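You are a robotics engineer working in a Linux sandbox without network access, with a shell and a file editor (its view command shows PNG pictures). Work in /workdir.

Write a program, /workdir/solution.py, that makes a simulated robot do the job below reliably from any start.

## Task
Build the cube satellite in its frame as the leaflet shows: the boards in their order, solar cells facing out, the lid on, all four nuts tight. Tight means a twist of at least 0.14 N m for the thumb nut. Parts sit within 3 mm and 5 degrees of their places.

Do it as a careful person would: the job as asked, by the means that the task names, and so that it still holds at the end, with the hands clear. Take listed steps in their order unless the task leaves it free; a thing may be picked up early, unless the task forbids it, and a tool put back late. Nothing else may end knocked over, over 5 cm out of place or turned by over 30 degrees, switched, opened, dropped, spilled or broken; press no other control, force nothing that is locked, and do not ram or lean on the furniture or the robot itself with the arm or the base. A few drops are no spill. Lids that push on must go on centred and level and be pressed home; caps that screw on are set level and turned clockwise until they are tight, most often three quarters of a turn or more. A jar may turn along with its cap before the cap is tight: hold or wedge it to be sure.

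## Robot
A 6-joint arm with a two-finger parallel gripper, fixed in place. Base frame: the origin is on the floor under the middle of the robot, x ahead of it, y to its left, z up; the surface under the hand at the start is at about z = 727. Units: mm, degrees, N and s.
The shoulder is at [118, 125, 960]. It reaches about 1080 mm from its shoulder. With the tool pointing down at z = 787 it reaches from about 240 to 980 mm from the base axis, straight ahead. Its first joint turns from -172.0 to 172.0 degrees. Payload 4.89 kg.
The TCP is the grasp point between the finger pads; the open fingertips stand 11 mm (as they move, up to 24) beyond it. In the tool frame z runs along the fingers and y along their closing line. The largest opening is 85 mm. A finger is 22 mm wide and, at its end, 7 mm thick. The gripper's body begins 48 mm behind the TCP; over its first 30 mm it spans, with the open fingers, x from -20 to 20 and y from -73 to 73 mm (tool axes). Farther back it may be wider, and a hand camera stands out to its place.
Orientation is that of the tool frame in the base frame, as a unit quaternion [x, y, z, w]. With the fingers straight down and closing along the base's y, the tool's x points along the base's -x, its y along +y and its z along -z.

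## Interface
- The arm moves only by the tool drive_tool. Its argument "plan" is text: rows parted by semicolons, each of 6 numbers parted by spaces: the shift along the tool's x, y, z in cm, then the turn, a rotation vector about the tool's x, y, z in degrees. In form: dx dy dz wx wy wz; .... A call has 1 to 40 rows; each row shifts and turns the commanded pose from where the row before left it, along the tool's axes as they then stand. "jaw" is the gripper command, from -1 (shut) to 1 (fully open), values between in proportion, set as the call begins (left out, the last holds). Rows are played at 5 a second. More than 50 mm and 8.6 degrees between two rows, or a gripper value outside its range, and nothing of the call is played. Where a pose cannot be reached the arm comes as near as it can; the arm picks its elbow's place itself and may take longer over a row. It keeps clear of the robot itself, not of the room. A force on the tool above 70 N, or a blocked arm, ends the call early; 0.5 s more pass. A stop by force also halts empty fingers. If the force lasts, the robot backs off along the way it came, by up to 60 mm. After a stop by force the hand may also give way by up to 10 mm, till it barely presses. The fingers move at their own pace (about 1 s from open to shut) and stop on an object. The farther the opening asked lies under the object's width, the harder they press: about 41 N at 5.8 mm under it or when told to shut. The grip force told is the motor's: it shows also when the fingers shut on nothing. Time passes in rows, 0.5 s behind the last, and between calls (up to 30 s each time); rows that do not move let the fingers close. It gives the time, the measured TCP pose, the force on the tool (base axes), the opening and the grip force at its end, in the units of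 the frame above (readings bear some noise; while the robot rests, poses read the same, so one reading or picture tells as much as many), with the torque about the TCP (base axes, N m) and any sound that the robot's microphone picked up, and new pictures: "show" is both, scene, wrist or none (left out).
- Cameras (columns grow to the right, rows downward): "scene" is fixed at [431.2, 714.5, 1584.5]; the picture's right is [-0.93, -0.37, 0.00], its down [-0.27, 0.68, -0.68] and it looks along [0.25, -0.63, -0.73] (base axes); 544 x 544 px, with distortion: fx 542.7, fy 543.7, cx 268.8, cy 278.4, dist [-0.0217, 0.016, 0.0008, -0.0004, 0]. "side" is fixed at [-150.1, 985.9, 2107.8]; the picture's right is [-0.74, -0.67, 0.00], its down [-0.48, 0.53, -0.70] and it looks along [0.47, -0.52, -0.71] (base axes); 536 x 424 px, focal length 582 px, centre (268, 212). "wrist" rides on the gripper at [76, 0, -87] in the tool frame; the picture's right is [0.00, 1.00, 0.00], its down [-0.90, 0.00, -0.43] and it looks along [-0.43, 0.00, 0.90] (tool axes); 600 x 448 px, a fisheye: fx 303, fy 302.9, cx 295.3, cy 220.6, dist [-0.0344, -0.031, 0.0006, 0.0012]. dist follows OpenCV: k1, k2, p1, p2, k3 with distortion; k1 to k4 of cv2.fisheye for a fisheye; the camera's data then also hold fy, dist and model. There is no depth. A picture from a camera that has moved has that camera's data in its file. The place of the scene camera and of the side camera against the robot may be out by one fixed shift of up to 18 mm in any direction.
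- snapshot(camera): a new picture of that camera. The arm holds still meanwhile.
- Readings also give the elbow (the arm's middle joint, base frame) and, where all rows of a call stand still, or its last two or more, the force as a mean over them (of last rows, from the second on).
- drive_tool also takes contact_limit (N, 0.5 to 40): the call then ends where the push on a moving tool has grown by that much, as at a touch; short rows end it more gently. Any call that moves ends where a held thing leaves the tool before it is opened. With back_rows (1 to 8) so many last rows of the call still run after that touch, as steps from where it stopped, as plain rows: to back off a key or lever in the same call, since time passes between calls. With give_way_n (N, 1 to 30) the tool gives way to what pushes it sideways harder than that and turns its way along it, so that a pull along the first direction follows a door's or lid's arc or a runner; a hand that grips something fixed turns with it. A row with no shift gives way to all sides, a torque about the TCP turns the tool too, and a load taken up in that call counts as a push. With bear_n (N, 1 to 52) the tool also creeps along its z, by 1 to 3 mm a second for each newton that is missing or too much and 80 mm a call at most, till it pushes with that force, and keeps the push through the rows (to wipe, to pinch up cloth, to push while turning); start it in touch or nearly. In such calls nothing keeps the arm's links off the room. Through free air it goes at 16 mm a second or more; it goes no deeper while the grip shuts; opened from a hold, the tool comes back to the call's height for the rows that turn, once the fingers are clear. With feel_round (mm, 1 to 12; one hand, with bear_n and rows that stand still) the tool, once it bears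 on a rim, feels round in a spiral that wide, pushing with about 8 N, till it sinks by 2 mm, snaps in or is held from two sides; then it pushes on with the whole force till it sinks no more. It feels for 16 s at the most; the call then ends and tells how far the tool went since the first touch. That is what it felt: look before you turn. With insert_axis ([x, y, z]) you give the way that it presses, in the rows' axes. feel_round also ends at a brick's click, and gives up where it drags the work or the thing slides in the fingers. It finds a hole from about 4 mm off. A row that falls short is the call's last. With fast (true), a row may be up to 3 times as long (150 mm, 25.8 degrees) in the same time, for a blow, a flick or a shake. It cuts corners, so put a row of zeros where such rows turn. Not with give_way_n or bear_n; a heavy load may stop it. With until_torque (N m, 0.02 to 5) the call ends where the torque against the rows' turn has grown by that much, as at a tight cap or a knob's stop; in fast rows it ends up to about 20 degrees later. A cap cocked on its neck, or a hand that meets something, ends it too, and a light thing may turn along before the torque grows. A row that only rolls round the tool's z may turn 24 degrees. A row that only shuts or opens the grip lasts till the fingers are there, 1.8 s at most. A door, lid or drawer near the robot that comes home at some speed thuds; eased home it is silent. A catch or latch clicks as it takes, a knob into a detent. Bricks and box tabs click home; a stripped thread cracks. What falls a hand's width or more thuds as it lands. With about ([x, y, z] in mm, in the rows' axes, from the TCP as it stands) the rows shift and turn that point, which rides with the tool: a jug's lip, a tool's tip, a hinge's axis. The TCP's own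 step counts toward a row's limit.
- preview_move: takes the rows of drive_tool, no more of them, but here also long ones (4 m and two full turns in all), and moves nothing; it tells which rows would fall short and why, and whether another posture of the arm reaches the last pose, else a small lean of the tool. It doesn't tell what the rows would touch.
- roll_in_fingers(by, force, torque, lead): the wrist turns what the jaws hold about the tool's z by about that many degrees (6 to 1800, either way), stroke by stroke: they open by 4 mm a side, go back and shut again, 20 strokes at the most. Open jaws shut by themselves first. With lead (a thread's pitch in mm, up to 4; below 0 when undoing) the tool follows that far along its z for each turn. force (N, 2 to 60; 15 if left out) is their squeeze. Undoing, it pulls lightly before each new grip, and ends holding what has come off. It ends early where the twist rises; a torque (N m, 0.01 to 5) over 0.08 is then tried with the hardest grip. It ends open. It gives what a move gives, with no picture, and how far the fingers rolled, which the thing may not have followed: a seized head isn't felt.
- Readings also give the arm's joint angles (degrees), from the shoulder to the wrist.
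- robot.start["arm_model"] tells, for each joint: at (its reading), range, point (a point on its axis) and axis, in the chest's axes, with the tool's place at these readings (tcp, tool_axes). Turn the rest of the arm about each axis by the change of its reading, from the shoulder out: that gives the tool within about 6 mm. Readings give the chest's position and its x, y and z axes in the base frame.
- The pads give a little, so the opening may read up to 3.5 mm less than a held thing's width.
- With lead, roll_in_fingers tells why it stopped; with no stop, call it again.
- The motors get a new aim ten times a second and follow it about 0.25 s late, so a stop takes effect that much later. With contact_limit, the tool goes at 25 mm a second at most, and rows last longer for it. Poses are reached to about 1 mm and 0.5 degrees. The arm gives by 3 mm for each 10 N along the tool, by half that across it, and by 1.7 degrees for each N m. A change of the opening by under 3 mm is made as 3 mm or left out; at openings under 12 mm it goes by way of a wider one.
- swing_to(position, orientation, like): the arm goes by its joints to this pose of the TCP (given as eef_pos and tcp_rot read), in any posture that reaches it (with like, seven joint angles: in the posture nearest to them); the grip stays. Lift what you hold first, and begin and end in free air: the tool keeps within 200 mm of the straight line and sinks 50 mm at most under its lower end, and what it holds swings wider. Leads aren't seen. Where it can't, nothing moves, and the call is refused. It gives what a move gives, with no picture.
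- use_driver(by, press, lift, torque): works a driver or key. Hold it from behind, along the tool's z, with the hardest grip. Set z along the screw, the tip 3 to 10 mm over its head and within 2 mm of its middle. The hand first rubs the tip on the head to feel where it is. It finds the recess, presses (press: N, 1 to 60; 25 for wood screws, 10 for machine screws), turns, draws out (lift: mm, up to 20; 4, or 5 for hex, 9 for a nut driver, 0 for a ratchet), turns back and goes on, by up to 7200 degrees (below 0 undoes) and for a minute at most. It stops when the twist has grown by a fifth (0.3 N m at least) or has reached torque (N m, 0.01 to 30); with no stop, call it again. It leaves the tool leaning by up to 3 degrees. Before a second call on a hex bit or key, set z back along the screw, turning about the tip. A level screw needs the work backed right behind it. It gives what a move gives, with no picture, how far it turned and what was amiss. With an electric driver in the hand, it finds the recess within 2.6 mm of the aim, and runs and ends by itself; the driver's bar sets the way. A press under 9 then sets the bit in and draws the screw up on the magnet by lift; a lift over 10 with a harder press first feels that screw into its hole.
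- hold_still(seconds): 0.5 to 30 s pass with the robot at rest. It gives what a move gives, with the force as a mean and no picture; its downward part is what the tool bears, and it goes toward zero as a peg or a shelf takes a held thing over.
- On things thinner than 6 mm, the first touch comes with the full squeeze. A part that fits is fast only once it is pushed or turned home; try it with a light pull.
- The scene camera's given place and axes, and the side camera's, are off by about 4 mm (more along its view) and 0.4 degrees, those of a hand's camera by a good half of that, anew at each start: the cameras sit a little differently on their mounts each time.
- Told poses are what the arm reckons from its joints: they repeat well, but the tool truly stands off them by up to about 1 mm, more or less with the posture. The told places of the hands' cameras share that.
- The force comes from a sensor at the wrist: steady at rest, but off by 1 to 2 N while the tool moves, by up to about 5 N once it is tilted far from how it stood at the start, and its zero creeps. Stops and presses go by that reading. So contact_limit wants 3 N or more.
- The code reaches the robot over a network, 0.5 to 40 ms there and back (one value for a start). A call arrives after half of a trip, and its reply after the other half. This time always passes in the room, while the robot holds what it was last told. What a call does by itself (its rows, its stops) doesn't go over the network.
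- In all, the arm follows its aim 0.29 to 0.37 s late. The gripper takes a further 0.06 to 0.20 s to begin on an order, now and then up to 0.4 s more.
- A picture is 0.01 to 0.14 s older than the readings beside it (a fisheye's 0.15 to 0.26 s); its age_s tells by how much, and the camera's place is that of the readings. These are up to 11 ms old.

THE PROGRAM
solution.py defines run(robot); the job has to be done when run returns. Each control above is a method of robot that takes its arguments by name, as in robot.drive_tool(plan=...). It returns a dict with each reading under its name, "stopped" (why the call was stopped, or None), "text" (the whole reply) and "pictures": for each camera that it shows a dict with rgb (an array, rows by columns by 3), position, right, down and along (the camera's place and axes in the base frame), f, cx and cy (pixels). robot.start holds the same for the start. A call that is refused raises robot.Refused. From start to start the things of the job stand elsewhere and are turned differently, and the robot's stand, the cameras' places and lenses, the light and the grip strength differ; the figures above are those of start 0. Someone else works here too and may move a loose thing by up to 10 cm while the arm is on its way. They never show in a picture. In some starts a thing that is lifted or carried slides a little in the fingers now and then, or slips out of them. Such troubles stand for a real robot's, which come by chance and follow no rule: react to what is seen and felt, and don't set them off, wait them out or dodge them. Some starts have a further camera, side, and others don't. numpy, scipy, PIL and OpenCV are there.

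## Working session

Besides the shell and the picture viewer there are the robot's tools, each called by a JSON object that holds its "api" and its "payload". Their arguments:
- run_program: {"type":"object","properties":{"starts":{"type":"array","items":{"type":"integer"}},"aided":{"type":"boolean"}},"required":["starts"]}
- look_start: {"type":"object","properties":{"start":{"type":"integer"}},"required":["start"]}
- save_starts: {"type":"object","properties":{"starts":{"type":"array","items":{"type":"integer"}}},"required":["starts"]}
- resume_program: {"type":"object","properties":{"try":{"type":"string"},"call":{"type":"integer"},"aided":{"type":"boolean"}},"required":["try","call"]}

Start 0 reads:
time: 0.0
eef_pos: [602.8, -102.1, 1062.2]
tcp_rot: [0.001, 1.0, 0.0, -0.001]
wrist_force: [0.0, 0.0, 0.0]
moment: [0.0, 0.0, 0.0]
grip_width: 85.1
gripper_force: 0.0
joint angles: [-24.7, 7.0, 0.0, 94.4, 101.4, 90.0, -24.6]
elbow: [109.9, -15.0, 1381.9]
chest position: [-0.0, -0.0, 960.3]
chest axes: [[1.0, 0.0, 0.0], [0.0, 1.0, 0.0], [0.0, 0.0, 1.0]]
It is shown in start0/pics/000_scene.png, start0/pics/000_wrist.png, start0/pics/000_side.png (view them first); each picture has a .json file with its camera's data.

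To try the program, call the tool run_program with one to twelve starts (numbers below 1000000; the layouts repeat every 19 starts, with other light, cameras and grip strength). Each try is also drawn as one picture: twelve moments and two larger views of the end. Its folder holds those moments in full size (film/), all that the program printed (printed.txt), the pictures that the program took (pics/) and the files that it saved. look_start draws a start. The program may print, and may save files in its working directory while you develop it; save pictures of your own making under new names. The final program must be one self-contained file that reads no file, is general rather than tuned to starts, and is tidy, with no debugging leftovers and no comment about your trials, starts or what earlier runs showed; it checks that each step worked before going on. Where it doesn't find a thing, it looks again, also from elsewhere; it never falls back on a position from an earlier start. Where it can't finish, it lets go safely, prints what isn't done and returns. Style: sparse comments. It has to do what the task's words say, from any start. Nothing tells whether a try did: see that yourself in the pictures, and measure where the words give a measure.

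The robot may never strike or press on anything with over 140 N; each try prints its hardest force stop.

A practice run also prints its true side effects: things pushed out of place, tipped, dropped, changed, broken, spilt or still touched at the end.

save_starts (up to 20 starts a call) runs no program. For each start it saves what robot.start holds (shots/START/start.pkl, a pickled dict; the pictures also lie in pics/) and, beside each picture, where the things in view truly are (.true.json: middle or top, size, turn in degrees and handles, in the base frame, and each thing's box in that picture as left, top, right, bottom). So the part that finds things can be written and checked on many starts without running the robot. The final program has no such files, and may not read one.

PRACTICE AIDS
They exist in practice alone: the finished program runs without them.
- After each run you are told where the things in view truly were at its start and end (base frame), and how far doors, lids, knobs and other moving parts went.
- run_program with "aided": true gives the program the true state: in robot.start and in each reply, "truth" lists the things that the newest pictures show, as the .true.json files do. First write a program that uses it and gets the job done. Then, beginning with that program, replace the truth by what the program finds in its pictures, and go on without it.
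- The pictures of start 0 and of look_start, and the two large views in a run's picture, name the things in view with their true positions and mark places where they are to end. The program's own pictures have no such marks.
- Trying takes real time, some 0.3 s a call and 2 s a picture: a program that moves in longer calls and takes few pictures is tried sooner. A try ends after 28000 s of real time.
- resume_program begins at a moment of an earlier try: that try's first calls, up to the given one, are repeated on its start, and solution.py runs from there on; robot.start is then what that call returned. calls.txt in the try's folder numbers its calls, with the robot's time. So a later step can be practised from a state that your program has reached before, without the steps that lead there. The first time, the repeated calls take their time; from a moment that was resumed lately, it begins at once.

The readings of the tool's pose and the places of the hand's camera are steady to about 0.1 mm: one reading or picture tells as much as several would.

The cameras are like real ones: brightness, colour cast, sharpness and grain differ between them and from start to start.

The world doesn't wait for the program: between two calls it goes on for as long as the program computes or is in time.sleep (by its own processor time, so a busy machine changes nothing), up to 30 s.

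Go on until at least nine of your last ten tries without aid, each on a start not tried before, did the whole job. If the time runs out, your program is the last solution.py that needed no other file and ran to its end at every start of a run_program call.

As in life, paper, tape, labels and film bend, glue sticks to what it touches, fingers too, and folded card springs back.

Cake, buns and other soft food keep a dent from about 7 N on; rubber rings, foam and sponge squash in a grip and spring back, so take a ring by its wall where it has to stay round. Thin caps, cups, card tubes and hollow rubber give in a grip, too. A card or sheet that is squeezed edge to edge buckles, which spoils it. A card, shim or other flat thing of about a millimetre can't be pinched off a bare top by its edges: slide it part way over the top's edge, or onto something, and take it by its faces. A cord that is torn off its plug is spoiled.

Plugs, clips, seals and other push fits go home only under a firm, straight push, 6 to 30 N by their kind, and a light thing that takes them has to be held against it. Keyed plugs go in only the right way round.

```bash
cd /workdir; ls -laR . | head -50; cat start0/pics/*.json; nproc; free -g; python3 -c "import cv2, scipy, numpy; print(cv2.__version__, scipy.__version__, numpy.__version__)"; pip list 2>/dev/null
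```

```text
.:
total 16
drwxr-xr-x  4 agent agent 4096 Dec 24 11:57 .
drwxr-xr-x 22 root  root  4096 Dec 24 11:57 ..
drwxr-xr-x  2 agent agent 4096 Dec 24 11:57 pics
drwxr-xr-x  3 agent agent 4096 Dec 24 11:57 start0

./pics:
total 8
drwxr-xr-x 2 agent agent 4096 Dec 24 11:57 .
drwxr-xr-x 4 agent agent 4096 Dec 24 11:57 ..

./start0:
total 12
drwxr-xr-x 3 agent agent 4096 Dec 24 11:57 .
drwxr-xr-x 4 agent agent 4096 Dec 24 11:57 ..
drwxr-xr-x 2 agent agent 4096 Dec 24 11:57 pics

./start0/pics:
total 1084
drwxr-xr-x 2 agent agent   4096 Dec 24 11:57 .
drwxr-xr-x 3 agent agent   4096 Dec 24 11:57 ..
-rw-r--r-- 1 agent agent    275 Jan  1  1970 000_scene.json
-rw-r--r-- 1 agent agent 457982 Jan  1  1970 000_scene.png
-rw-r--r-- 1 agent agent    196 Jan  1  1970 000_side.json
-rw-r--r-- 1 agent agent 302519 Jan  1  1970 000_side.png
-rw-r--r-- 1 agent agent    267 Jan  1  1970 000_wrist.json
-rw-r--r-- 1 agent agent 324529 Jan  1  1970 000_wrist.png
{"position": [431.2, 714.5, 1584.5], "right": [-0.9272, -0.3746, 0.0], "down": [-0.2748, 0.6802, -0.6796], "along": [0.2545, -0.6301, -0.7336], "f": 542.7, "cx": 268.8, "cy": 278.4, "fy": 543.7, "dist": [-0.0217, 0.016, 0.0008, -0.0004, 0], "model": "radial", "age_s": 0.049}{"position": [-150.1, 985.9, 2107.8], "right": [-0.7406, -0.6719, 0.0], "down": [-0.48, 0.5291, -0.6997], "along": [0.4702, -0.5182, -0.7144], "f": 582.5, "cx": 268.0, "cy": 212.0, "age_s": 0.031}{"position": [526.6, -100.4, 1149.4], "right": [0.0009, 1.0, 0.0006], "down": [0.9035, -0.0011, 0.4286], "along": [0.4286, 0.0, -0.9035], "f": 303.0, "cx": 295.3, "cy": 220.6, "fy": 302.9, "dist": [-0.0344, -0.031, 0.0006, 0.0012], "model": "fisheye", "age_s": 0.201}2
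               total        used        free      shared  buff/cache   available
Mem:               3           0           3           0           0           3
Swap:              0           0           0
4.12.0 1.16.1 2.3.5
```

View /workdir/start0/pics/000_scene.png

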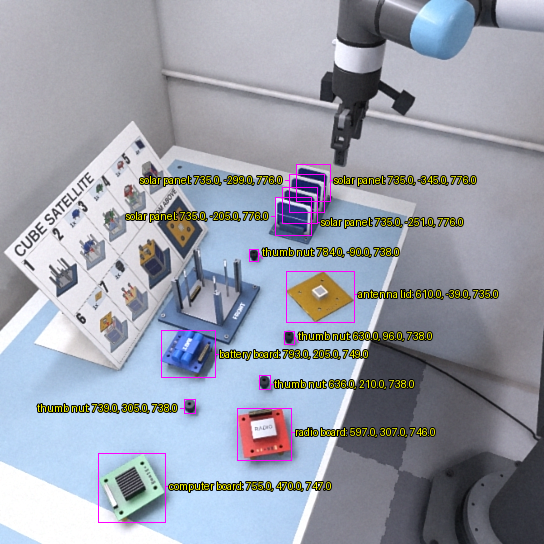

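View /workdir/start0/pics/000_wrist.png

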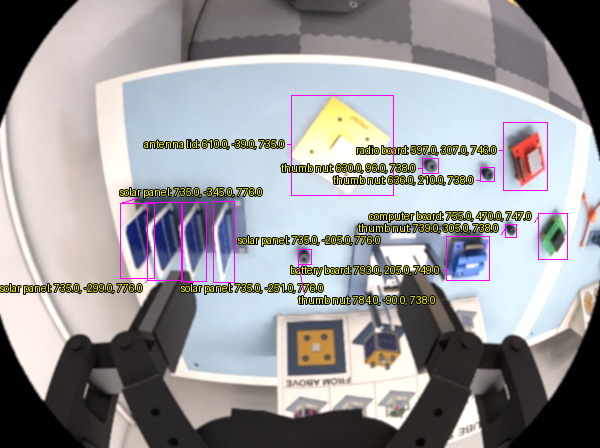

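View /workdir/start0/pics/000_side.png

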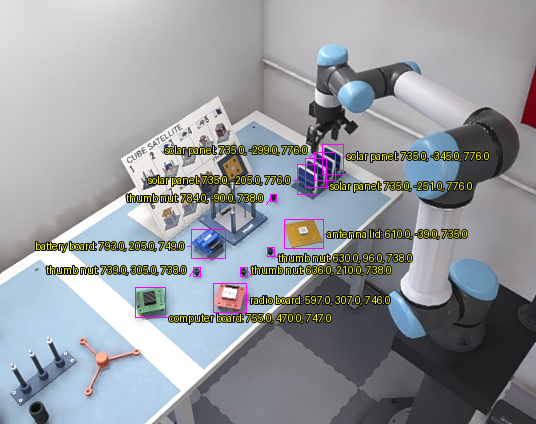

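{"api": "save_starts", "payload": {"starts": [0,1,2,3,4,5,6,7,8,9,10,11,12,13,14,15,16,17,18]}}

```text
shots/0: start.pkl, pics/000_scene.true.json, pics/000_wrist.true.json, pics/000_side.true.json
shots/1: start.pkl, pics/000_scene.true.json, pics/000_wrist.true.json, pics/000_side.true.json
shots/2: start.pkl, pics/000_scene.true.json, pics/000_wrist.true.json, pics/000_side.true.json
shots/3: start.pkl, pics/000_scene.true.json, pics/000_wrist.true.json, pics/000_side.true.json
shots/4: start.pkl, pics/000_scene.true.json, pics/000_wrist.true.json, pics/000_side.true.json
shots/5: start.pkl, pics/000_scene.true.json, pics/000_wrist.true.json, pics/000_side.true.json
shots/6: start.pkl, pics/000_scene.true.json, pics/000_wrist.true.json, pics/000_side.true.json
shots/7: start.pkl, pics/000_scene.true.json, pics/000_wrist.true.json, pics/000_side.true.json
shots/8: start.pkl, pics/000_scene.true.json, pics/000_wrist.true.json, pics/000_side.true.json
shots/9: start.pkl, pics/000_scene.true.json, pics/000_wrist.true.json, pics/000_side.true.json
shots/10: start.pkl, pics/000_scene.true.json, pics/000_wrist.true.json, pics/000_side.true.json
shots/11: start.pkl, pics/000_scene.true.json, pics/000_wrist.true.json, pics/000_side.true.json
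shots/12: start.pkl, pics/000_scene.true.json, pics/000_wrist.true.json, pics/000_side.true.json
shots/13: start.pkl, pics/000_scene.true.json, pics/000_wrist.true.json, pics/000_side.true.json
shots/14: start.pkl, pics/000_scene.true.json, pics/000_wrist.true.json, pics/000_side.true.json
shots/15: start.pkl, pics/000_scene.true.json, pics/000_wrist.true.json, pics/000_side.true.json
shots/16: start.pkl, pics/000_scene.true.json, pics/000_wrist.true.json, pics/000_side.true.json
shots/17: start.pkl, pics/000_scene.true.json, pics/000_wrist.true.json, pics/000_side.true.json
shots/18: start.pkl, pics/000_scene.true.json, pics/000_wrist.true.json, pics/000_side.true.json
```

```bash
cd /workdir; ls shots/0 shots/0/pics; cat shots/0/pics/000_scene.true.json; echo; python3 -c "
import pickle
d=pickle.load(open('shots/0/start.pkl','rb'))
for k,v in d.items():
    if k=='pictures':
        for c,p in v.items(): print(c,{a:(b if a!='rgb' else b.shape) for a,b in p.items()})
    else: print(k,v)
"
```

```text
shots/0:
pics
start.pkl

shots/0/pics:
000_scene.json
000_scene.png
000_scene.true.json
000_side.json
000_side.png
000_side.true.json
000_wrist.json
000_wrist.png
000_wrist.true.json
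{"time_s": 0.0, "things": [{"name": "battery board", "centre": [793.0, 205.0, 749.0], "size": [78.0, 78.0, 44.0], "yaw": 92.0, "tilt": 0, "foot_top_z": [727.0, 770.0], "box": [161, 330, 215, 377]}, {"name": "computer board", "centre": [755.0, 470.0, 747.0], "size": [78.0, 78.0, 40.0], "yaw": -34.0, "tilt": 0, "foot_top_z": [727.0, 767.0], "box": [98, 453, 165, 522]}, {"name": "radio board", "centre": [597.0, 307.0, 746.0], "size": [78.0, 78.0, 39.0], "yaw": -148.0, "tilt": 0, "foot_top_z": [727.0, 766.0], "box": [237, 408, 291, 460]}, {"name": "solar panel", "centre": [735.0, -205.0, 776.0], "size": [86.0, 3.0, 89.0], "yaw": -180.0, "tilt": 1, "foot_top_z": [732.0, 821.0], "box": [275, 197, 311, 235]}, {"name": "solar panel", "centre": [735.0, -251.0, 776.0], "size": [86.0, 3.0, 89.0], "yaw": -180.0, "tilt": 1, "foot_top_z": [732.0, 821.0], "box": [282, 187, 317, 223]}, {"name": "solar panel", "centre": [735.0, -299.0, 776.0], "size": [86.0, 3.0, 89.0], "yaw": 180.0, "tilt": 1, "foot_top_z": [732.0, 821.0], "box": [289, 174, 324, 212]}, {"name": "solar panel", "centre": [735.0, -345.0, 776.0], "size": [86.0, 3.0, 89.0], "yaw": -180.0, "tilt": 1, "foot_top_z": [732.0, 821.0], "box": [296, 164, 330, 201]}, {"name": "antenna lid", "centre": [610.0, -39.0, 735.0], "size": [102.0, 102.0, 17.0], "yaw": -123.0, "tilt": 0, "foot_top_z": [727.0, 744.0], "box": [286, 271, 354, 322]}, {"name": "thumb nut", "centre": [739.0, 305.0, 738.0], "size": [19.0, 19.0, 22.0], "yaw": 60.0, "tilt": 0, "foot_top_z": [727.0, 749.0], "box": [184, 399, 195, 413]}, {"name": "thumb nut", "centre": [630.0, 96.0, 738.0], "size": [19.0, 19.0, 22.0], "yaw": 106.0, "tilt": 0, "foot_top_z": [727.0, 749.0], "box": [284, 331, 294, 344]}, {"name": "thumb nut", "centre": [636.0, 210.0, 738.0], "size": [19.0,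 19.0, 22.0], "yaw": -179.0, "tilt": 0, "foot_top_z": [727.0, 749.0], "box": [259, 375, 270, 389]}, {"name": "thumb nut", "centre": [784.0, -90.0, 738.0], "size": [19.0, 19.0, 22.0], "yaw": -90.0, "tilt": 0, "foot_top_z": [727.0, 749.0], "box": [249, 249, 258, 261]}]}
stopped None
text time: 0.0
eef_pos: [602.8, -102.1, 1062.2]
tcp_rot: [0.001, 1.0, 0.0, -0.001]
wrist_force: [0.0, 0.0, 0.0]
moment: [0.0, 0.0, 0.0]
grip_width: 85.1
gripper_force: 0.0
joint angles: [-24.7, 7.0, 0.0, 94.4, 101.4, 90.0, -24.6]
elbow: [109.9, -15.0, 1381.9]
chest position: [-0.0, -0.0, 960.3]
chest axes: [[1.0, 0.0, 0.0], [0.0, 1.0, 0.0], [0.0, 0.0, 1.0]]
time 0.0
eef_pos [602.8, -102.1, 1062.2]
tcp_rot [0.001, 1.0, 0.0, -0.001]
wrist_force [0.0, 0.0, 0.0]
moment [0.0, 0.0, 0.0]
grip_width 85.1
gripper_force 0.0
joint angles [-24.7, 7.0, 0.0, 94.4, 101.4, 90.0, -24.6]
elbow [109.9, -15.0, 1381.9]
chest position [-0.0, -0.0, 960.3]
chest axes [[1.0, 0.0, 0.0], [0.0, 1.0, 0.0], [0.0, 0.0, 1.0]]
scene {'position': array([ 431.2,  714.5, 1584.5]), 'right': array([-0.9272, -0.3746,  0.    ]), 'down': array([-0.2748,  0.6802, -0.6796]), 'along': array([ 0.2545, -0.6301, -0.7336]), 'f': 542.7, 'cx': 268.8, 'cy': 278.4, 'fy': 543.7, 'dist': array([-0.0217,  0.016 ,  0.0008, -0.0004,  0.    ]), 'model': 'radial', 'age_s': 0.049, 'rgb': (544, 544, 3)}
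wrist {'position': array([ 526.6, -100.4, 1149.4]), 'right': array([9.e-04, 1.e+00, 6.e-04]), 'down': array([ 0.9035, -0.0011,  0.4286]), 'along': array([ 0.4286,  0.    , -0.9035]), 'f': 303.0, 'cx': 295.3, 'cy': 220.6, 'fy': 302.9, 'dist': array([-0.0344, -0.031 ,  0.0006,  0.0012]), 'model': 'fisheye', 'age_s': 0.201, 'rgb': (448, 600, 3)}
side {'position': array([-150.1,  985.9, 2107.8]), 'right': array([-0.7406, -0.6719,  0.    ]), 'down': array([-0.48  ,  0.5291, -0.6997]), 'along': array([ 0.4702, -0.5182, -0.7144]), 'f': 582.5, 'cx': 268.0, 'cy': 212.0, 'age_s': 0.031, 'rgb': (424, 536, 3)}
arm_model {'at': [-24.67, 7.0, 0.0, 94.42, 101.35, 90.02, -24.6], 'range': [[-170.0, 170.0], [-95.0, 112.0], [0.0, 0.0], [2.0, 164.0], [-66.0, 273.0], [-170.0, 170.0], [-175.0, 175.0]], 'point': [[60.0, 0.0, 0.0], [117.6, 125.4, 0.0], [117.6, 125.4, 0.0], [110.0, -15.3, 421.8], [459.1, -175.6, 344.2], [512.2, -60.2, 344.2], [602.9, -102.0, 244.1]], 'axis': [[0.0, 0.0, 1.0], [0.4174, 0.9087, 0.0], [0.0, 0.0, 0.0], [0.4174, 0.9087, 0.0], [-0.4174, -0.9087, 0.0], [-0.9087, 0.4174, 0.0011], [-0.0012, 0.0001, -1.0]], 'slides': [False, False, False, False, False, False, False], 'tcp': [602.7, -102.0, 102.1], 'tool_axes': [[-1.0, 0.0012, 0.0012], [0.0012, 1.0, 0.0001], [-0.0012, 0.0001, -1.0]]}
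```

```bash
cd /workdir; mkdir -p v; python3 -c "
import pickle,cv2,numpy as np
for s in range(0,19):
    d=pickle.load(open(f'shots/{s}/start.pkl','rb'))
    print(s,d['eef_pos'],d['tcp_rot'],d['joint angles'],d['chest position'],[k for k in d if k in('scene','side','wrist')], d['scene']['position'],d['scene']['rgb'].shape,d['scene']['f'],d['wrist']['rgb'].shape,d['wrist']['f'],d['wrist']['model'])
d=pickle.load(open('shots/0/start.pkl','rb'))
im=d['scene']['rgb'][110:380,0:240]
cv2.imwrite('v/a.png',cv2.resize(im,None,fx=4,fy=4,interpolation=cv2.INTER_CUBIC)[:,:,::-1])
"
```

```text
Traceback (most recent call last):
  File "<string>", line 5, in <module>
    print(s,d['eef_pos'],d['tcp_rot'],d['joint angles'],d['chest position'],[k for k in d if k in('scene','side','wrist')], d['scene']['position'],d['scene']['rgb'].shape,d['scene']['f'],d['wrist']['rgb'].shape,d['wrist']['f'],d['wrist']['model'])
                                                                                                                            ~^^^^^^^^^
KeyError: 'scene'
```

View /workdir/v/a.png

```text
The path /workdir/v/a.png does not exist. Please provide a valid path.
```

```bash
cd /workdir; mkdir -p v; python3 -c "
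import pickle,cv2,numpy as np
for s in range(0,19):
    d=pickle.load(open(f'shots/{s}/start.pkl','rb')); P=d['pictures']
    print(s,d['eef_pos'],d['tcp_rot'],d['joint angles'],d['chest position'],list(P), P['scene']['position'],P['scene']['rgb'].shape,P['scene']['f'],P['wrist']['rgb'].shape,P['wrist']['f'],P['wrist']['model'])
d=pickle.load(open('shots/0/start.pkl','rb'))
im=d['pictures']['scene']['rgb'][110:380,0:280]
cv2.imwrite('v/a.png',cv2.resize(im,None,fx=4,fy=4,interpolation=cv2.INTER_CUBIC)[:,:,::-1])
"
```

```text
0 [602.8, -102.1, 1062.2] [0.001, 1.0, 0.0, -0.001] [-24.7, 7.0, 0.0, 94.4, 101.4, 90.0, -24.6] [-0.0, -0.0, 960.3] ['scene', 'wrist', 'side'] [ 431.2  714.5 1584.5] (544, 544, 3) 542.7 (448, 600, 3) 303.0 fisheye
1 [564.4, -19.8, 1058.0] [0.0, 1.0, 0.001, 0.0] [-17.7, 0.5, 0.0, 102.0, 102.5, 89.9, -17.7] [0.1, -0.2, 960.0] ['scene', 'wrist', 'side'] [ 386.2  565.8 1459. ] (544, 544, 3) 526.5 (448, 600, 3) 303.0 fisheye
2 [557.1, 254.6, 1089.5] [-0.001, 1.0, 0.0, 0.0] [13.2, 7.2, 0.0, 90.1, 97.3, 90.0, 13.2] [-0.1, -0.0, 960.1] ['scene', 'wrist', 'side'] [ 285.4  665.8 1368.3] (544, 544, 3) 532.1 (448, 600, 3) 303.0 fisheye
3 [424.5, -415.0, 1050.9] [0.0, 1.0, 0.0, 0.0] [-62.7, 7.3, 0.0, 95.7, 103.1, 90.0, -62.7] [0.0, -0.1, 960.0] ['scene', 'wrist', 'side'] [ 388.3  748.4 1427. ] (544, 544, 3) 537.0 (448, 600, 3) 303.0 fisheye
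4 [501.8, -257.4, 1117.3] [0.001, 1.0, 0.0, 0.0] [-45.4, 0.3, 0.0, 93.5, 93.8, 90.0, -45.4] [0.0, -0.1, 960.0] ['scene', 'wrist', 'side'] [ 230.6  961.2 1703.7] (544, 544, 3) 701.4 (448, 600, 3) 303.0 fisheye
5 [558.6, 148.4, 1035.5] [0.001, 1.0, 0.0, -0.001] [1.7, 3.4, 0.0, 102.3, 105.7, 90.0, 1.8] [0.1, 0.1, 960.1] ['scene', 'wrist', 'side'] [  56.9  922.8 1562.6] (544, 544, 3) 720.7 (448, 600, 3) 303.0 fisheye
6 [459.9, -237.6, 1082.4] [0.0, 1.0, 0.0, 0.0] [-47.5, -5.7, 0.0, 104.3, 98.6, 90.0, -47.5] [-0.1, 0.1, 959.7] ['scene', 'wrist', 'side'] [ 284.   850.8 1520.4] (544, 544, 3) 720.7 (448, 600, 3) 303.0 fisheye
7 [278.6, -330.8, 1079.5] [0.0, 1.0, 0.0, 0.0] [-76.3, -15.8, 0.0, 112.8, 97.0, 90.0, -76.3] [-0.1, 0.1, 960.2] ['scene', 'wrist', 'side'] [ 340.9  869.7 1616.2] (544, 544, 3) 720.7 (448, 600, 3) 303.0 fisheye
8 [565.4, 151.7, 1123.1] [0.0, 1.0, 0.0, 0.0] [2.0, 2.6, 0.0, 90.2, 92.8, 90.0, 2.0] [0.1, 0.2, 959.9] ['scene', 'wrist', 'side'] [ 322.6  814.3 1507.6] (544, 544, 3) 590.9 (448, 600, 3) 303.0 fisheye
9 [488.4, -412.8, 1041.1] [0.001, 1.0, 0.001, 0.001] [-57.0, 13.3, 0.0, 90.0, 103.4, 89.8, -56.9] [0.0, -0.2, 959.9] ['scene', 'wrist', 'side'] [  41.9  621.2 1953.9] (544, 544, 3) 679.8 (448, 600, 3) 303.0 fisheye
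10 [501.0, -338.6, 1123.5] [0.001, 1.0, 0.001, 0.001] [-51.4, 6.5, 0.0, 85.9, 92.4, 89.9, -51.4] [-0.0, -0.1, 960.1] ['scene', 'wrist', 'side'] [ 409.2  663.2 1484.8] (544, 544, 3) 535.2 (448, 600, 3) 303.0 fisheye
11 [478.1, -181.6, 1055.8] [0.0, 1.0, 0.0, 0.0] [-40.6, -6.3, 0.0, 108.8, 102.4, 90.0, -40.6] [-0.1, -0.1, 960.0] ['scene', 'wrist', 'side'] [ 497.7  663.6 1505. ] (544, 544, 3) 558.7 (448, 600, 3) 303.0 fisheye
12 [554.7, -82.1, 1102.6] [0.0, 1.0, 0.0, 0.0] [-25.0, -0.9, 0.0, 96.8, 95.9, 90.0, -24.9] [-0.1, -0.0, 960.0] ['scene', 'wrist', 'side'] [ 259.1  555.2 1590.1] (544, 544, 3) 557.0 (448, 600, 3) 303.0 fisheye
13 [617.0, 61.6, 1116.5] [0.0, 1.0, 0.0, 0.0] [-7.5, 7.2, 0.0, 86.3, 93.4, 90.0, -7.5] [0.1, -0.1, 959.7] ['scene', 'wrist', 'side'] [ 341.7  624.1 1542.8] (544, 544, 3) 491.3 (448, 600, 3) 303.0 fisheye
14 [560.4, -20.2, 1064.6] [0.0, 1.0, 0.0, 0.0] [-17.8, -0.2, 0.0, 101.8, 101.6, 90.0, -17.8] [-0.1, 0.1, 960.2] ['scene', 'wrist', 'side'] [ 997.3  353.5 1639.8] (544, 544, 3) 504.8 (448, 600, 3) 303.0 fisheye
15 [388.2, 296.6, 1043.9] [0.0, 1.0, 0.0, 0.0] [24.5, -8.0, 0.0, 112.0, 104.0, 90.0, 24.5] [-0.0, -0.1, 959.9] ['scene', 'wrist', 'side'] [ 395.   721.1 1897.8] (544, 544, 3) 688.2 (448, 600, 3) 303.0 fisheye
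16 [562.1, -311.4, 1101.3] [0.001, 1.0, 0.0, 0.0] [-44.9, 11.5, 0.0, 83.3, 94.8, 90.0, -44.9] [-0.1, 0.1, 960.0] ['scene', 'wrist', 'side'] [ 301.3  794.6 1942.4] (544, 544, 3) 706.8 (448, 600, 3) 303.0 fisheye
17 [512.0, -349.6, 1111.9] [0.001, 1.0, 0.0, 0.0] [-51.2, 8.7, 0.0, 85.1, 93.8, 90.0, -51.2] [0.0, -0.2, 960.0] ['scene', 'wrist', 'side'] [ 270.5  745.7 1837.1] (544, 544, 3) 674.0 (448, 600, 3) 303.0 fisheye
18 [360.1, -325.3, 1052.8] [0.002, 1.0, -0.001, 0.0] [-64.9, -8.2, 0.0, 110.9, 102.8, 90.1, -64.7] [0.1, 0.1, 960.1] ['scene', 'wrist', 'side'] [ 253.3  837.  1889.6] (544, 544, 3) 720.7 (448, 600, 3) 303.0 fisheye
```

View /workdir/v/a.png

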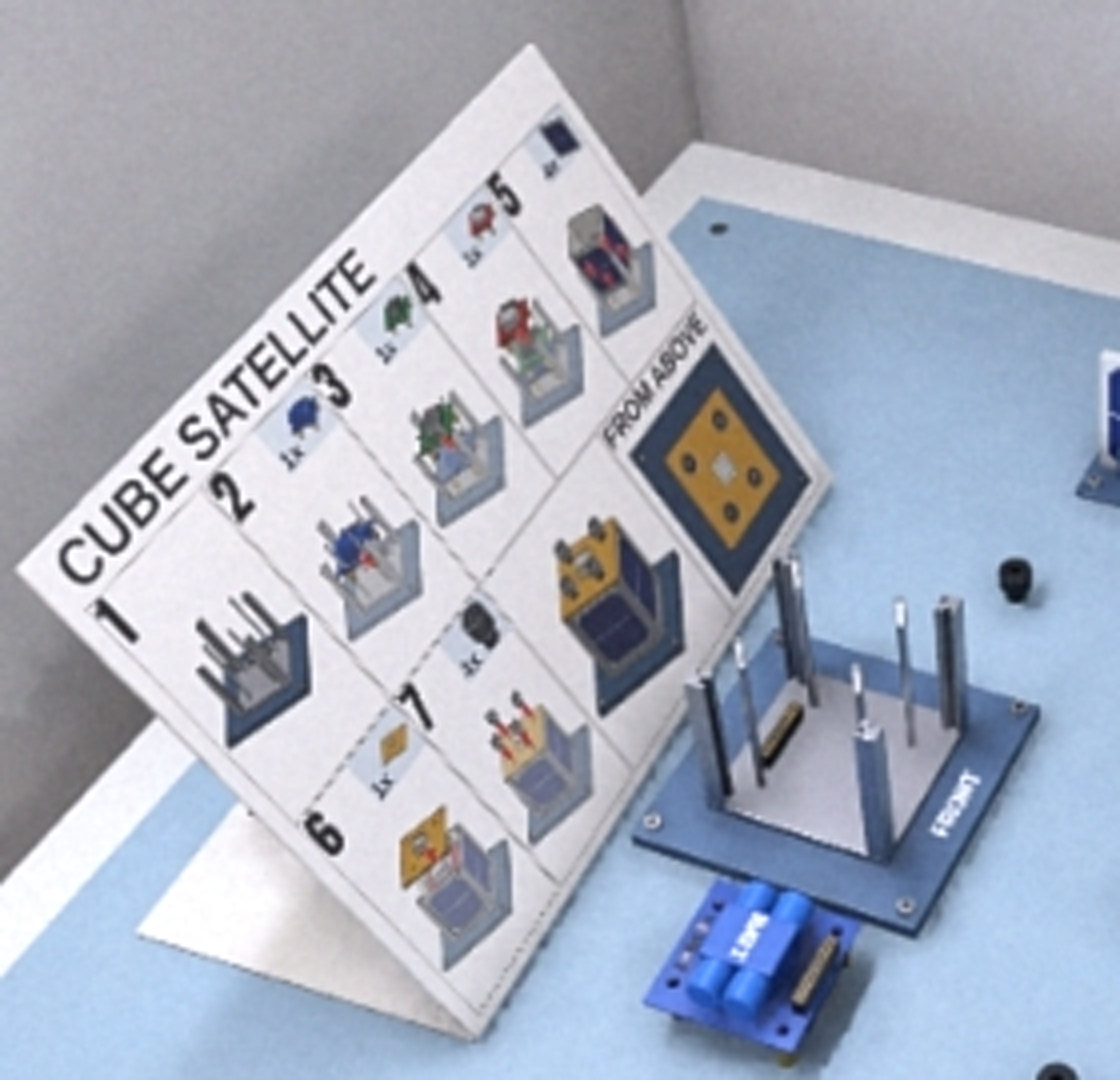

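```bash
cd /workdir; python3 -c "
import pickle,cv2,numpy as np
for name,rng in (('a',range(0,6)),('b',range(6,12)),('c',range(12,18))):
    ims=[]
    for s in rng:
        d=pickle.load(open(f'shots/{s}/start.pkl','rb')); P=d['pictures']
        im=P['scene']['rgb'][:,:,::-1].copy(); cv2.putText(im,str(s),(5,25),0,1,(0,0,255),2); ims.append(im)
    cv2.imwrite(f'v/{name}.png',np.vstack([np.hstack(ims[:3]),np.hstack(ims[3:])]))
"
```

```text
(no output)
```

View /workdir/v/a.png

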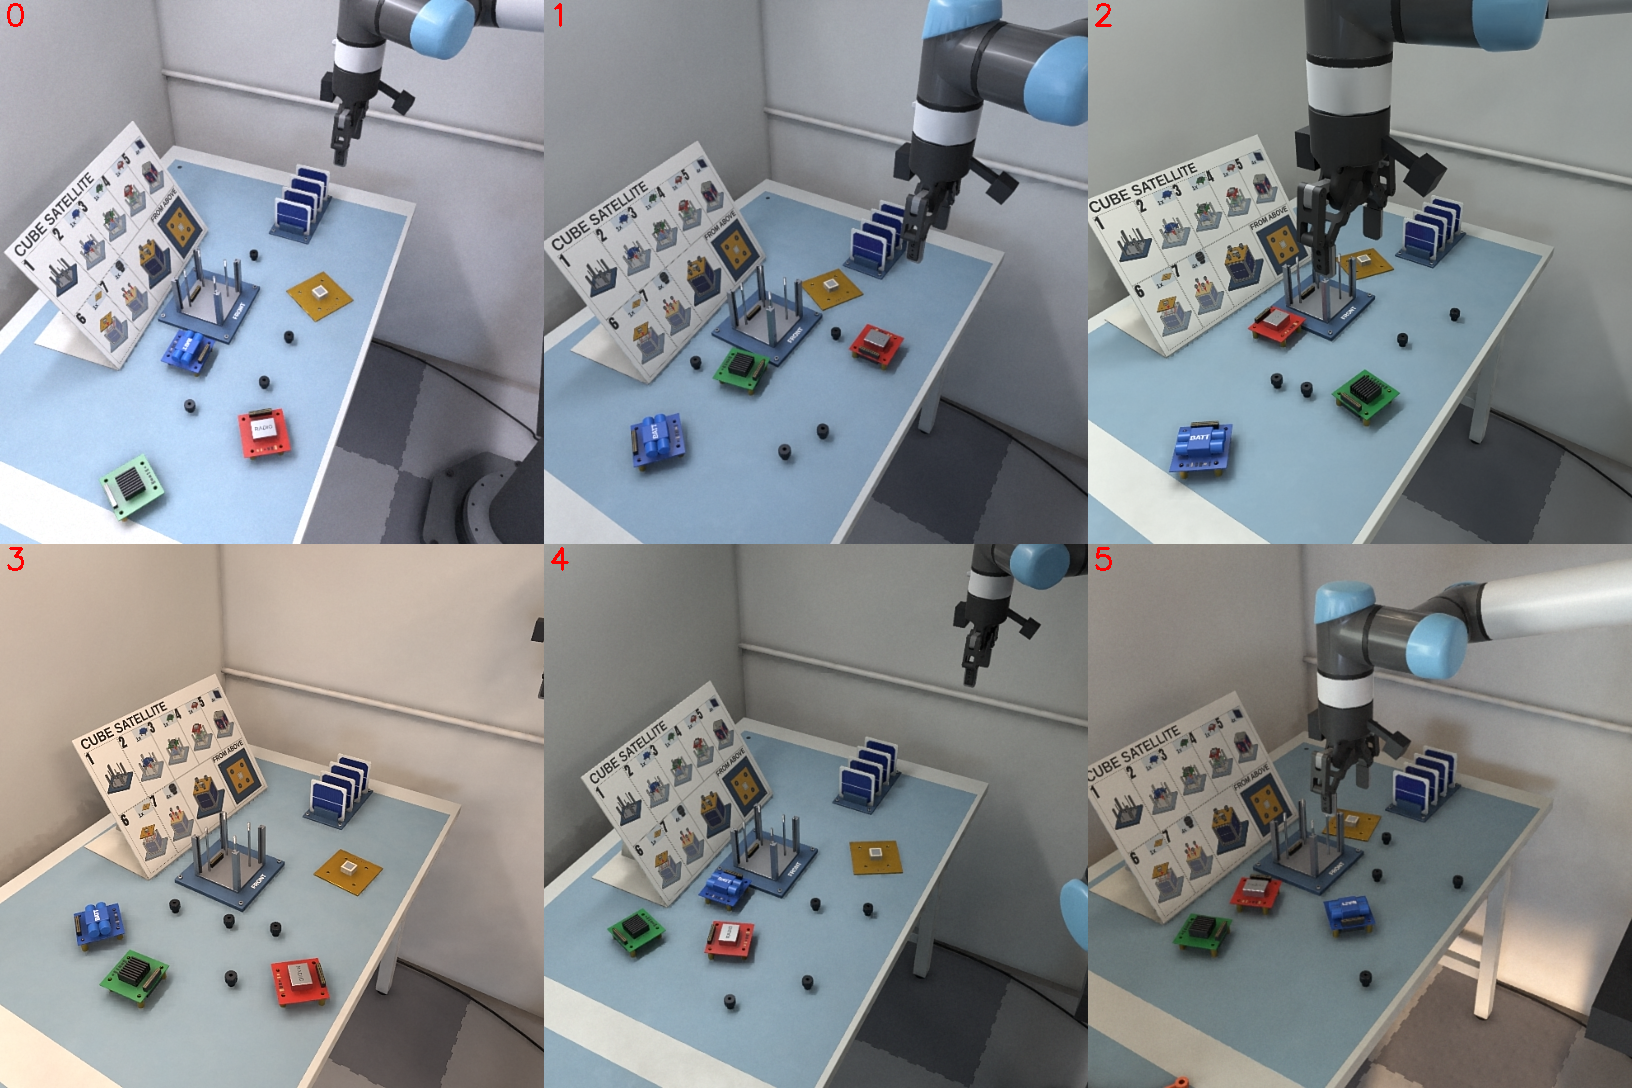

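View /workdir/v/b.png

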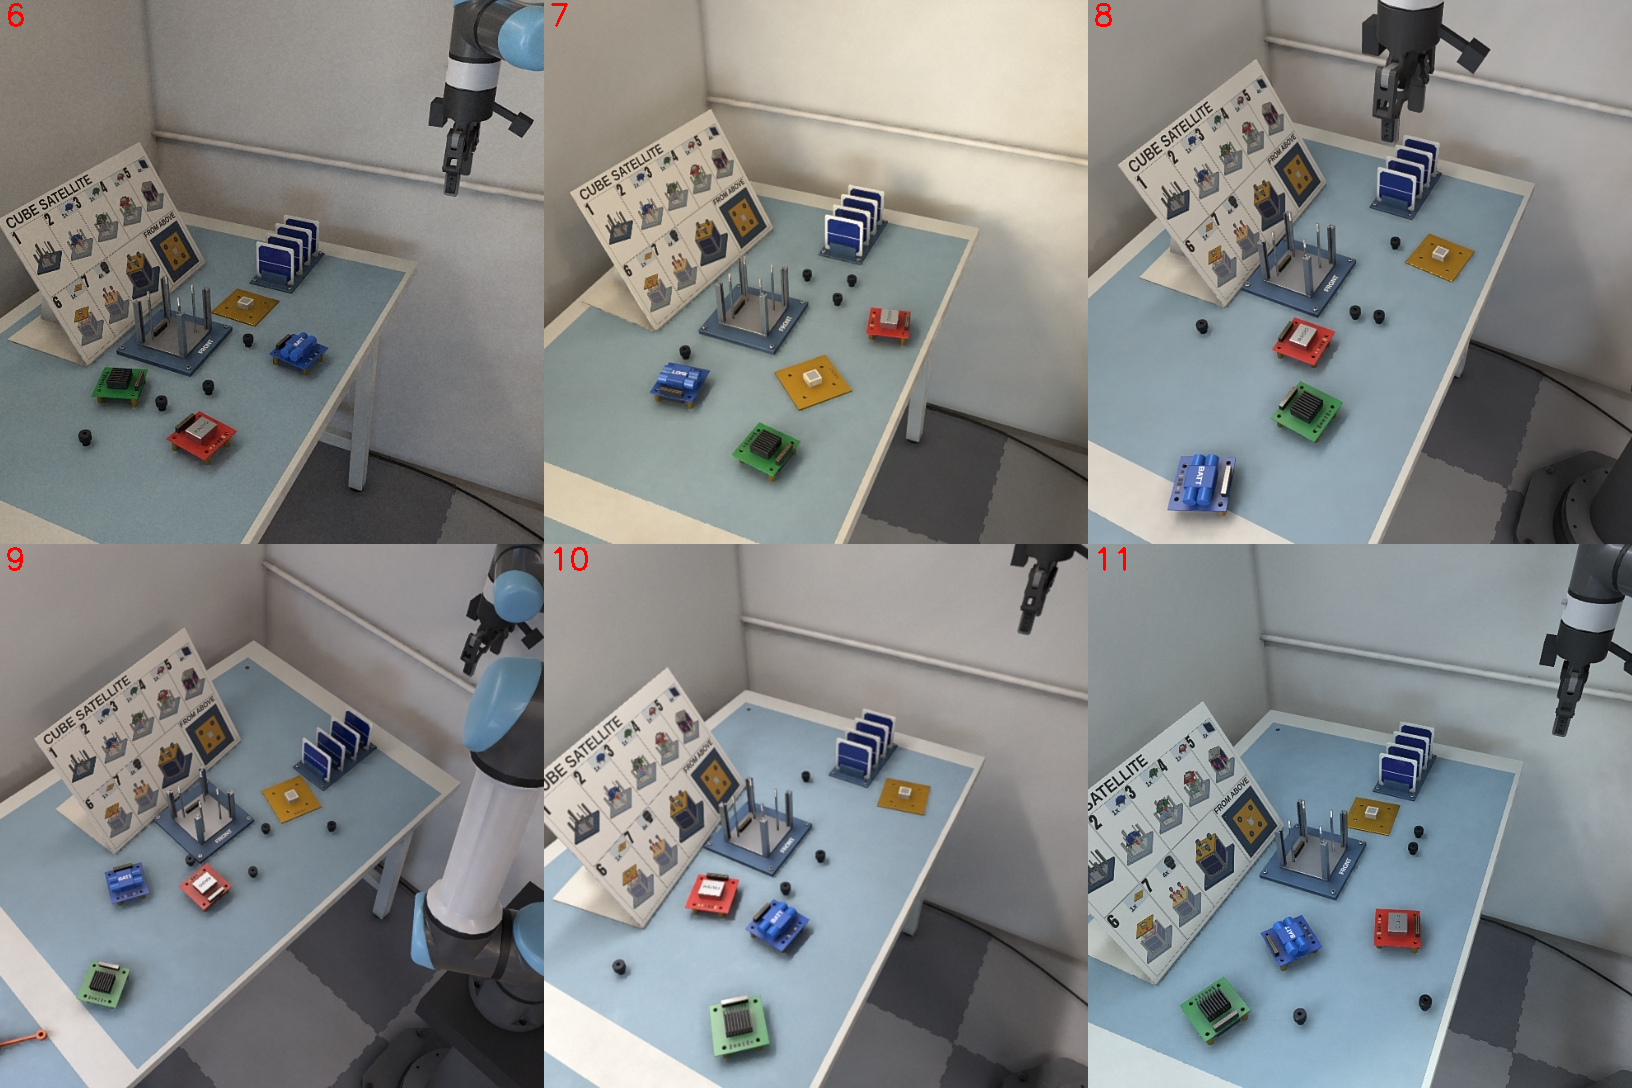

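View /workdir/v/c.png

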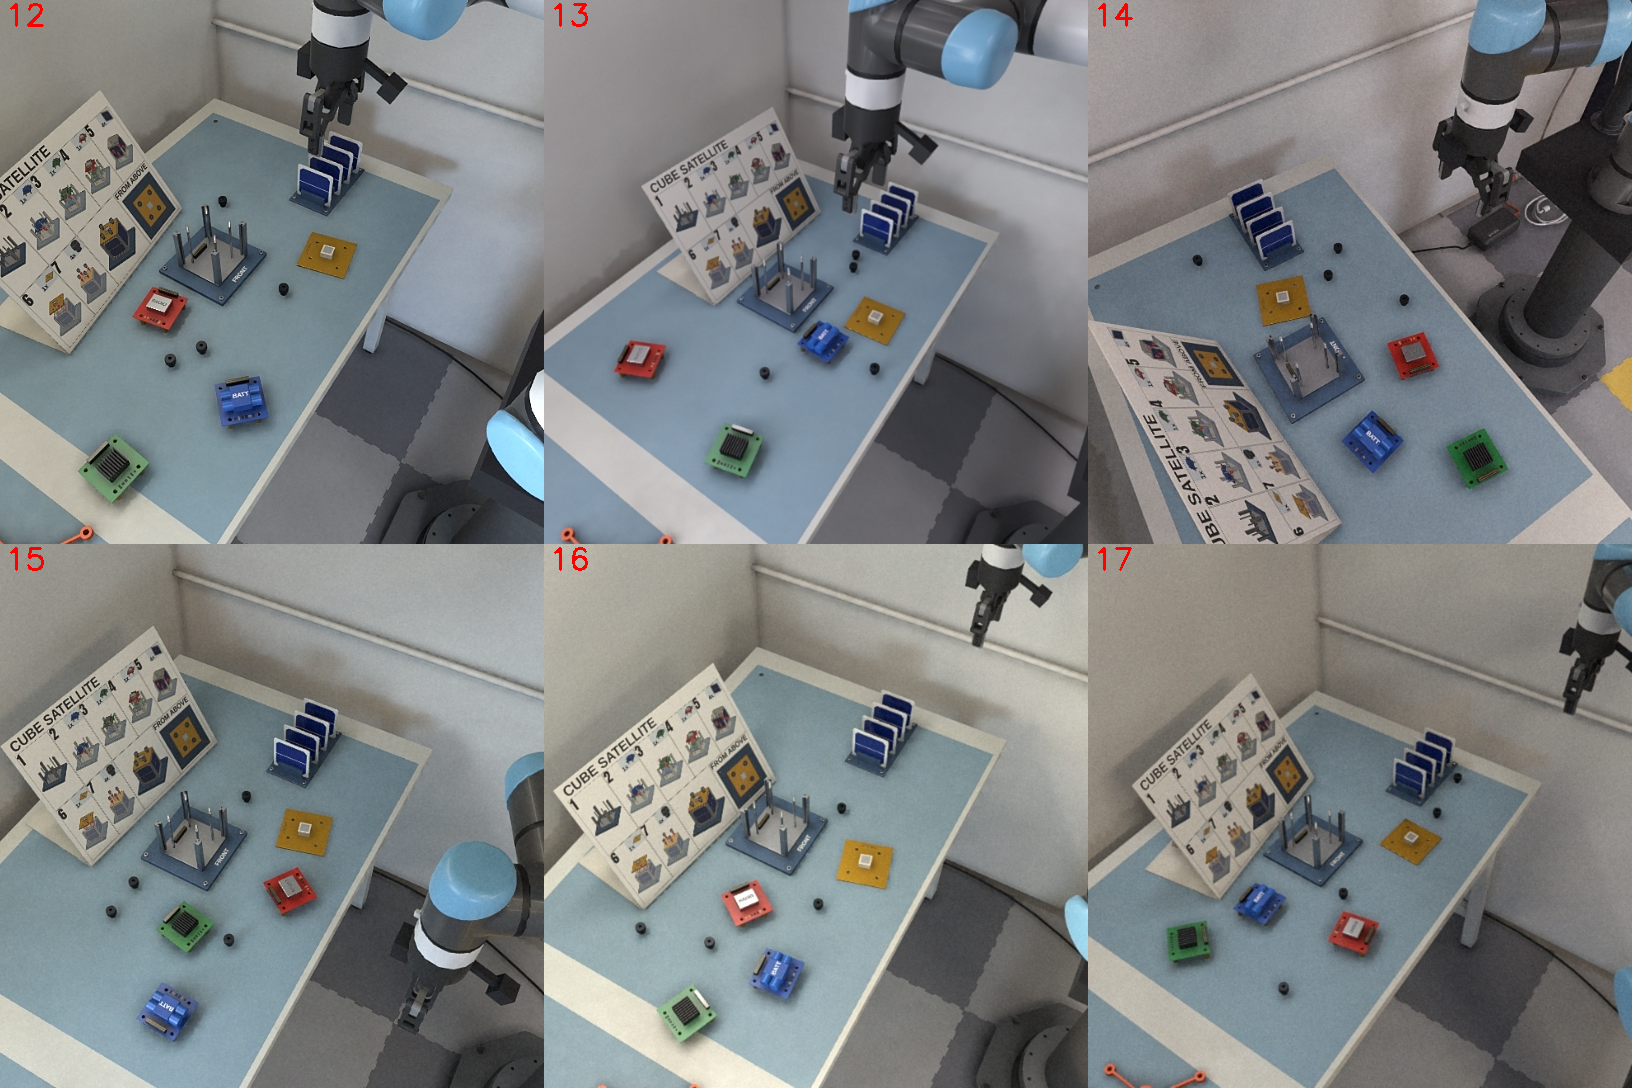

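```bash
cd /workdir; python3 -c "
import json
for s in range(19):
    th={}
    for c in ('scene','wrist','side'):
        for t in json.load(open(f'shots/{s}/pics/000_{c}.true.json'))['things']:
            th[(t['name'],tuple(t['centre']))]=t
    print(s,' | '.join(f\"{k[0].split()[0][:4]} {k[1][0]:.0f},{k[1][1]:.0f},{k[1][2]:.0f} {t['yaw']:.0f}\" for k,t in sorted(th.items())))
"
```

```text
0 ante 610,-39,735 -123 | batt 793,205,749 92 | comp 755,470,747 -34 | radi 597,307,746 -148 | sola 735,-345,776 -180 | sola 735,-299,776 180 | sola 735,-251,776 -180 | sola 735,-205,776 -180 | thum 630,96,738 106 | thum 636,210,738 -179 | thum 739,305,738 60 | thum 784,-90,738 -90
1 ante 815,-195,735 -119 | batt 851,287,749 -40 | comp 828,100,747 102 | radi 649,-80,746 1 | sola 785,-445,776 -180 | sola 785,-399,776 180 | sola 785,-351,776 -180 | sola 785,-305,776 -180 | thum 640,132,738 -72 | thum 671,195,738 -134 | thum 733,-72,738 47 | thum 914,127,738 22
2 ante 827,-211,735 149 | batt 744,362,749 -143 | comp 601,146,747 -12 | radi 835,84,746 -87 | sola 735,-445,776 -180 | sola 735,-399,776 180 | sola 735,-351,776 -180 | sola 735,-305,776 -180 | thum 570,-135,738 166 | thum 619,-13,738 73 | thum 692,182,738 -134 | thum 747,193,738 135
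3 ante 664,-57,735 -7 | batt 973,321,749 -38 | comp 843,372,747 96 | radi 615,247,746 130 | sola 785,-345,776 -180 | sola 785,-299,776 180 | sola 785,-251,776 -180 | sola 785,-205,776 -180 | thum 706,164,738 147 | thum 713,293,738 143 | thum 787,190,738 145 | thum 894,210,738 -119
4 ante 618,-99,735 -150 | batt 838,143,749 -177 | comp 924,312,747 -19 | radi 759,251,746 -69 | sola 735,-395,776 180 | sola 735,-349,776 180 | sola 735,-301,776 180 | sola 735,-255,776 180 | thum 567,59,738 138 | thum 590,269,738 69 | thum 663,93,738 -6 | thum 687,365,738 -95
5 ante 765,-191,735 104 | batt 599,84,749 44 | comp 785,256,747 109 | radi 775,123,746 -157 | sola 685,-445,776 180 | sola 685,-399,776 180 | sola 685,-351,776 180 | sola 685,-305,776 180 | thum 478,-111,738 -41 | thum 495,199,738 18 | thum 619,-49,738 -124 | thum 667,-169,738 -105
6 ante 849,-243,735 87 | batt 680,-124,749 -100 | comp 921,87,747 110 | radi 731,139,746 -101 | sola 835,-495,776 -180 | sola 835,-449,776 180 | sola 835,-401,776 -180 | sola 835,-355,776 -180 | thum 785,-128,738 -163 | thum 785,24,738 -92 | thum 836,92,738 -21 | thum 900,213,738 -6
7 ante 693,37,735 -41 | batt 895,144,749 7 | comp 695,219,747 82 | radi 613,-144,746 103 | sola 785,-495,776 -180 | sola 785,-449,776 180 | sola 785,-401,776 -180 | sola 785,-355,776 -180 | thum 729,-256,738 -93 | thum 733,-186,738 -21 | thum 821,-238,738 122 | thum 933,67,738 -42
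8 ante 543,-45,735 83 | batt 676,550,749 114 | comp 603,387,747 -95 | radi 673,271,746 -89 | sola 685,-295,776 180 | sola 685,-249,776 180 | sola 685,-201,776 180 | sola 685,-155,776 180 | thum 584,160,738 -39 | thum 626,169,738 154 | thum 635,-34,738 -152 | thum 851,311,738 91
9 ante 672,-62,735 -108 | batt 746,345,749 -116 | comp 602,509,747 -147 | radi 627,235,746 90 | sola 685,-295,776 -180 | sola 685,-249,776 180 | sola 685,-201,776 -180 | sola 685,-155,776 -180 | thum 551,-65,738 156 | thum 587,138,738 -18 | thum 648,42,738 33 | thum 700,213,738 -100
10 ante 651,-243,735 -169 | batt 712,202,749 -97 | comp 671,382,747 -138 | radi 849,199,746 -161 | sola 785,-395,776 180 | sola 785,-349,776 180 | sola 785,-301,776 180 | sola 785,-255,776 180 | thum 726,18,738 131 | thum 744,120,738 159 | thum 871,-189,738 21 | thum 896,388,738 126
11 ante 806,-199,735 94 | batt 814,173,749 -38 | comp 865,329,747 62 | radi 655,85,746 108 | sola 785,-445,776 -180 | sola 785,-399,776 180 | sola 785,-351,776 -180 | sola 785,-305,776 -180 | thum 572,199,738 -65 | thum 691,-123,738 173 | thum 694,-174,738 173 | thum 742,290,738 40
12 ante 579,-179,735 102 | batt 534,206,749 -135 | comp 636,405,747 -95 | radi 772,128,746 -169 | sola 685,-445,776 -180 | sola 685,-399,776 180 | sola 685,-351,776 -180 | sola 685,-305,776 -180 | thum 603,-42,738 -25 | thum 657,153,738 149 | thum 688,205,738 90 | thum 852,-185,738 165
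13 ante 609,-29,735 94 | batt 664,95,749 -92 | comp 663,377,747 -166 | radi 943,336,746 -65 | sola 735,-395,776 -180 | sola 735,-349,776 180 | sola 735,-301,776 -180 | sola 735,-255,776 -180 | thum 545,91,738 22 | thum 720,221,738 -28 | thum 728,-137,738 133 | thum 746,-178,738 99
14 ante 834,-193,735 72 | batt 840,159,749 103 | comp 703,280,747 -8 | radi 684,63,746 -14 | sola 785,-445,776 -180 | sola 785,-399,776 180 | sola 785,-351,776 -180 | sola 785,-305,776 -180 | thum 623,-51,738 1 | thum 670,-240,738 126 | thum 726,-189,738 -12 | thum 949,-378,738 -47
15 ante 733,-73,735 105 | batt 761,397,749 -1 | comp 824,244,747 -99 | radi 689,79,746 -33 | sola 835,-345,776 180 | sola 835,-299,776 180 | sola 835,-251,776 180 | sola 835,-205,776 180 | thum 740,225,738 58 | thum 883,-89,738 76 | thum 968,282,738 -98 | thum 969,207,738 -121
16 ante 616,48,735 16 | batt 645,354,749 -84 | comp 744,497,747 159 | radi 772,255,746 -124 | sola 735,-345,776 180 | sola 735,-299,776 180 | sola 735,-251,776 180 | sola 735,-205,776 180 | thum 651,186,738 61 | thum 723,-48,738 -54 | thum 790,360,738 -138 | thum 923,399,738 -122
17 ante 747,-173,735 -94 | batt 904,166,749 -85 | comp 960,314,747 139 | radi 706,116,746 102 | sola 835,-445,776 180 | sola 835,-399,776 180 | sola 835,-351,776 180 | sola 835,-305,776 180 | thum 738,-275,738 -51 | thum 745,288,738 21 | thum 756,-410,738 109 | thum 782,44,738 120
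18 ante 819,-138,735 -145 | batt 717,319,749 -139 | comp 844,466,747 159 | radi 702,189,746 140 | sola 835,-395,776 -180 | sola 835,-349,776 180 | sola 835,-301,776 -180 | sola 835,-255,776 -180 | thum 674,-199,738 144 | thum 794,202,738 160 | thum 795,138,738 -116 | thum 889,128,738 11
```

{"api": "look_start", "payload": {"start": 1}}

```text
time: 0.0
eef_pos: [564.4, -19.8, 1058.0]
tcp_rot: [0.0, 1.0, 0.001, 0.0]
wrist_force: [0.0, 0.0, 0.0]
moment: [0.0, 0.0, 0.0]
grip_width: 85.1
gripper_force: 0.1
joint angles: [-17.7, 0.5, 0.0, 102.0, 102.5, 89.9, -17.7]
elbow: [65.9, 4.9, 1384.9]
chest position: [0.1, -0.2, 960.0]
chest axes: [[1.0, 0.0, 0.0], [0.0, 1.0, 0.0], [0.0, 0.0, 1.0]]
pictures: runs/002_start1/pics/000_scene.png, runs/002_start1/pics/000_wrist.png, runs/002_start1/pics/000_side.png
```

View /workdir/runs/002_start1/pics/000_wrist.png

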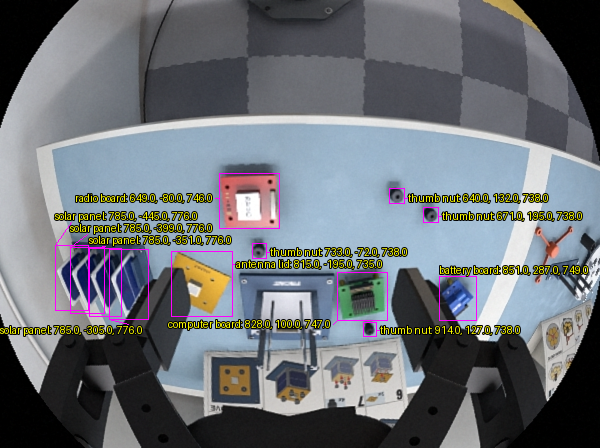

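```bash
cd /workdir; ls -R runs | head; python3 -c "
import pickle,cv2,numpy as np
for name,rng in (('a',[1,2,5,8,13,14]),):
    ims=[]
    for s in rng:
        d=pickle.load(open(f'shots/{s}/start.pkl','rb')); P=d['pictures']
        im=P['wrist']['rgb'][:,:,::-1].copy(); cv2.putText(im,str(s),(5,25),0,1,(0,0,255),2); ims.append(im)
    cv2.imwrite(f'v/{name}.png',np.vstack([np.hstack(ims[:3]),np.hstack(ims[3:])]))
"
```

```text
runs:
002_start1

runs/002_start1:
pics

runs/002_start1/pics:
000_scene.json
000_scene.png
000_side.json
```

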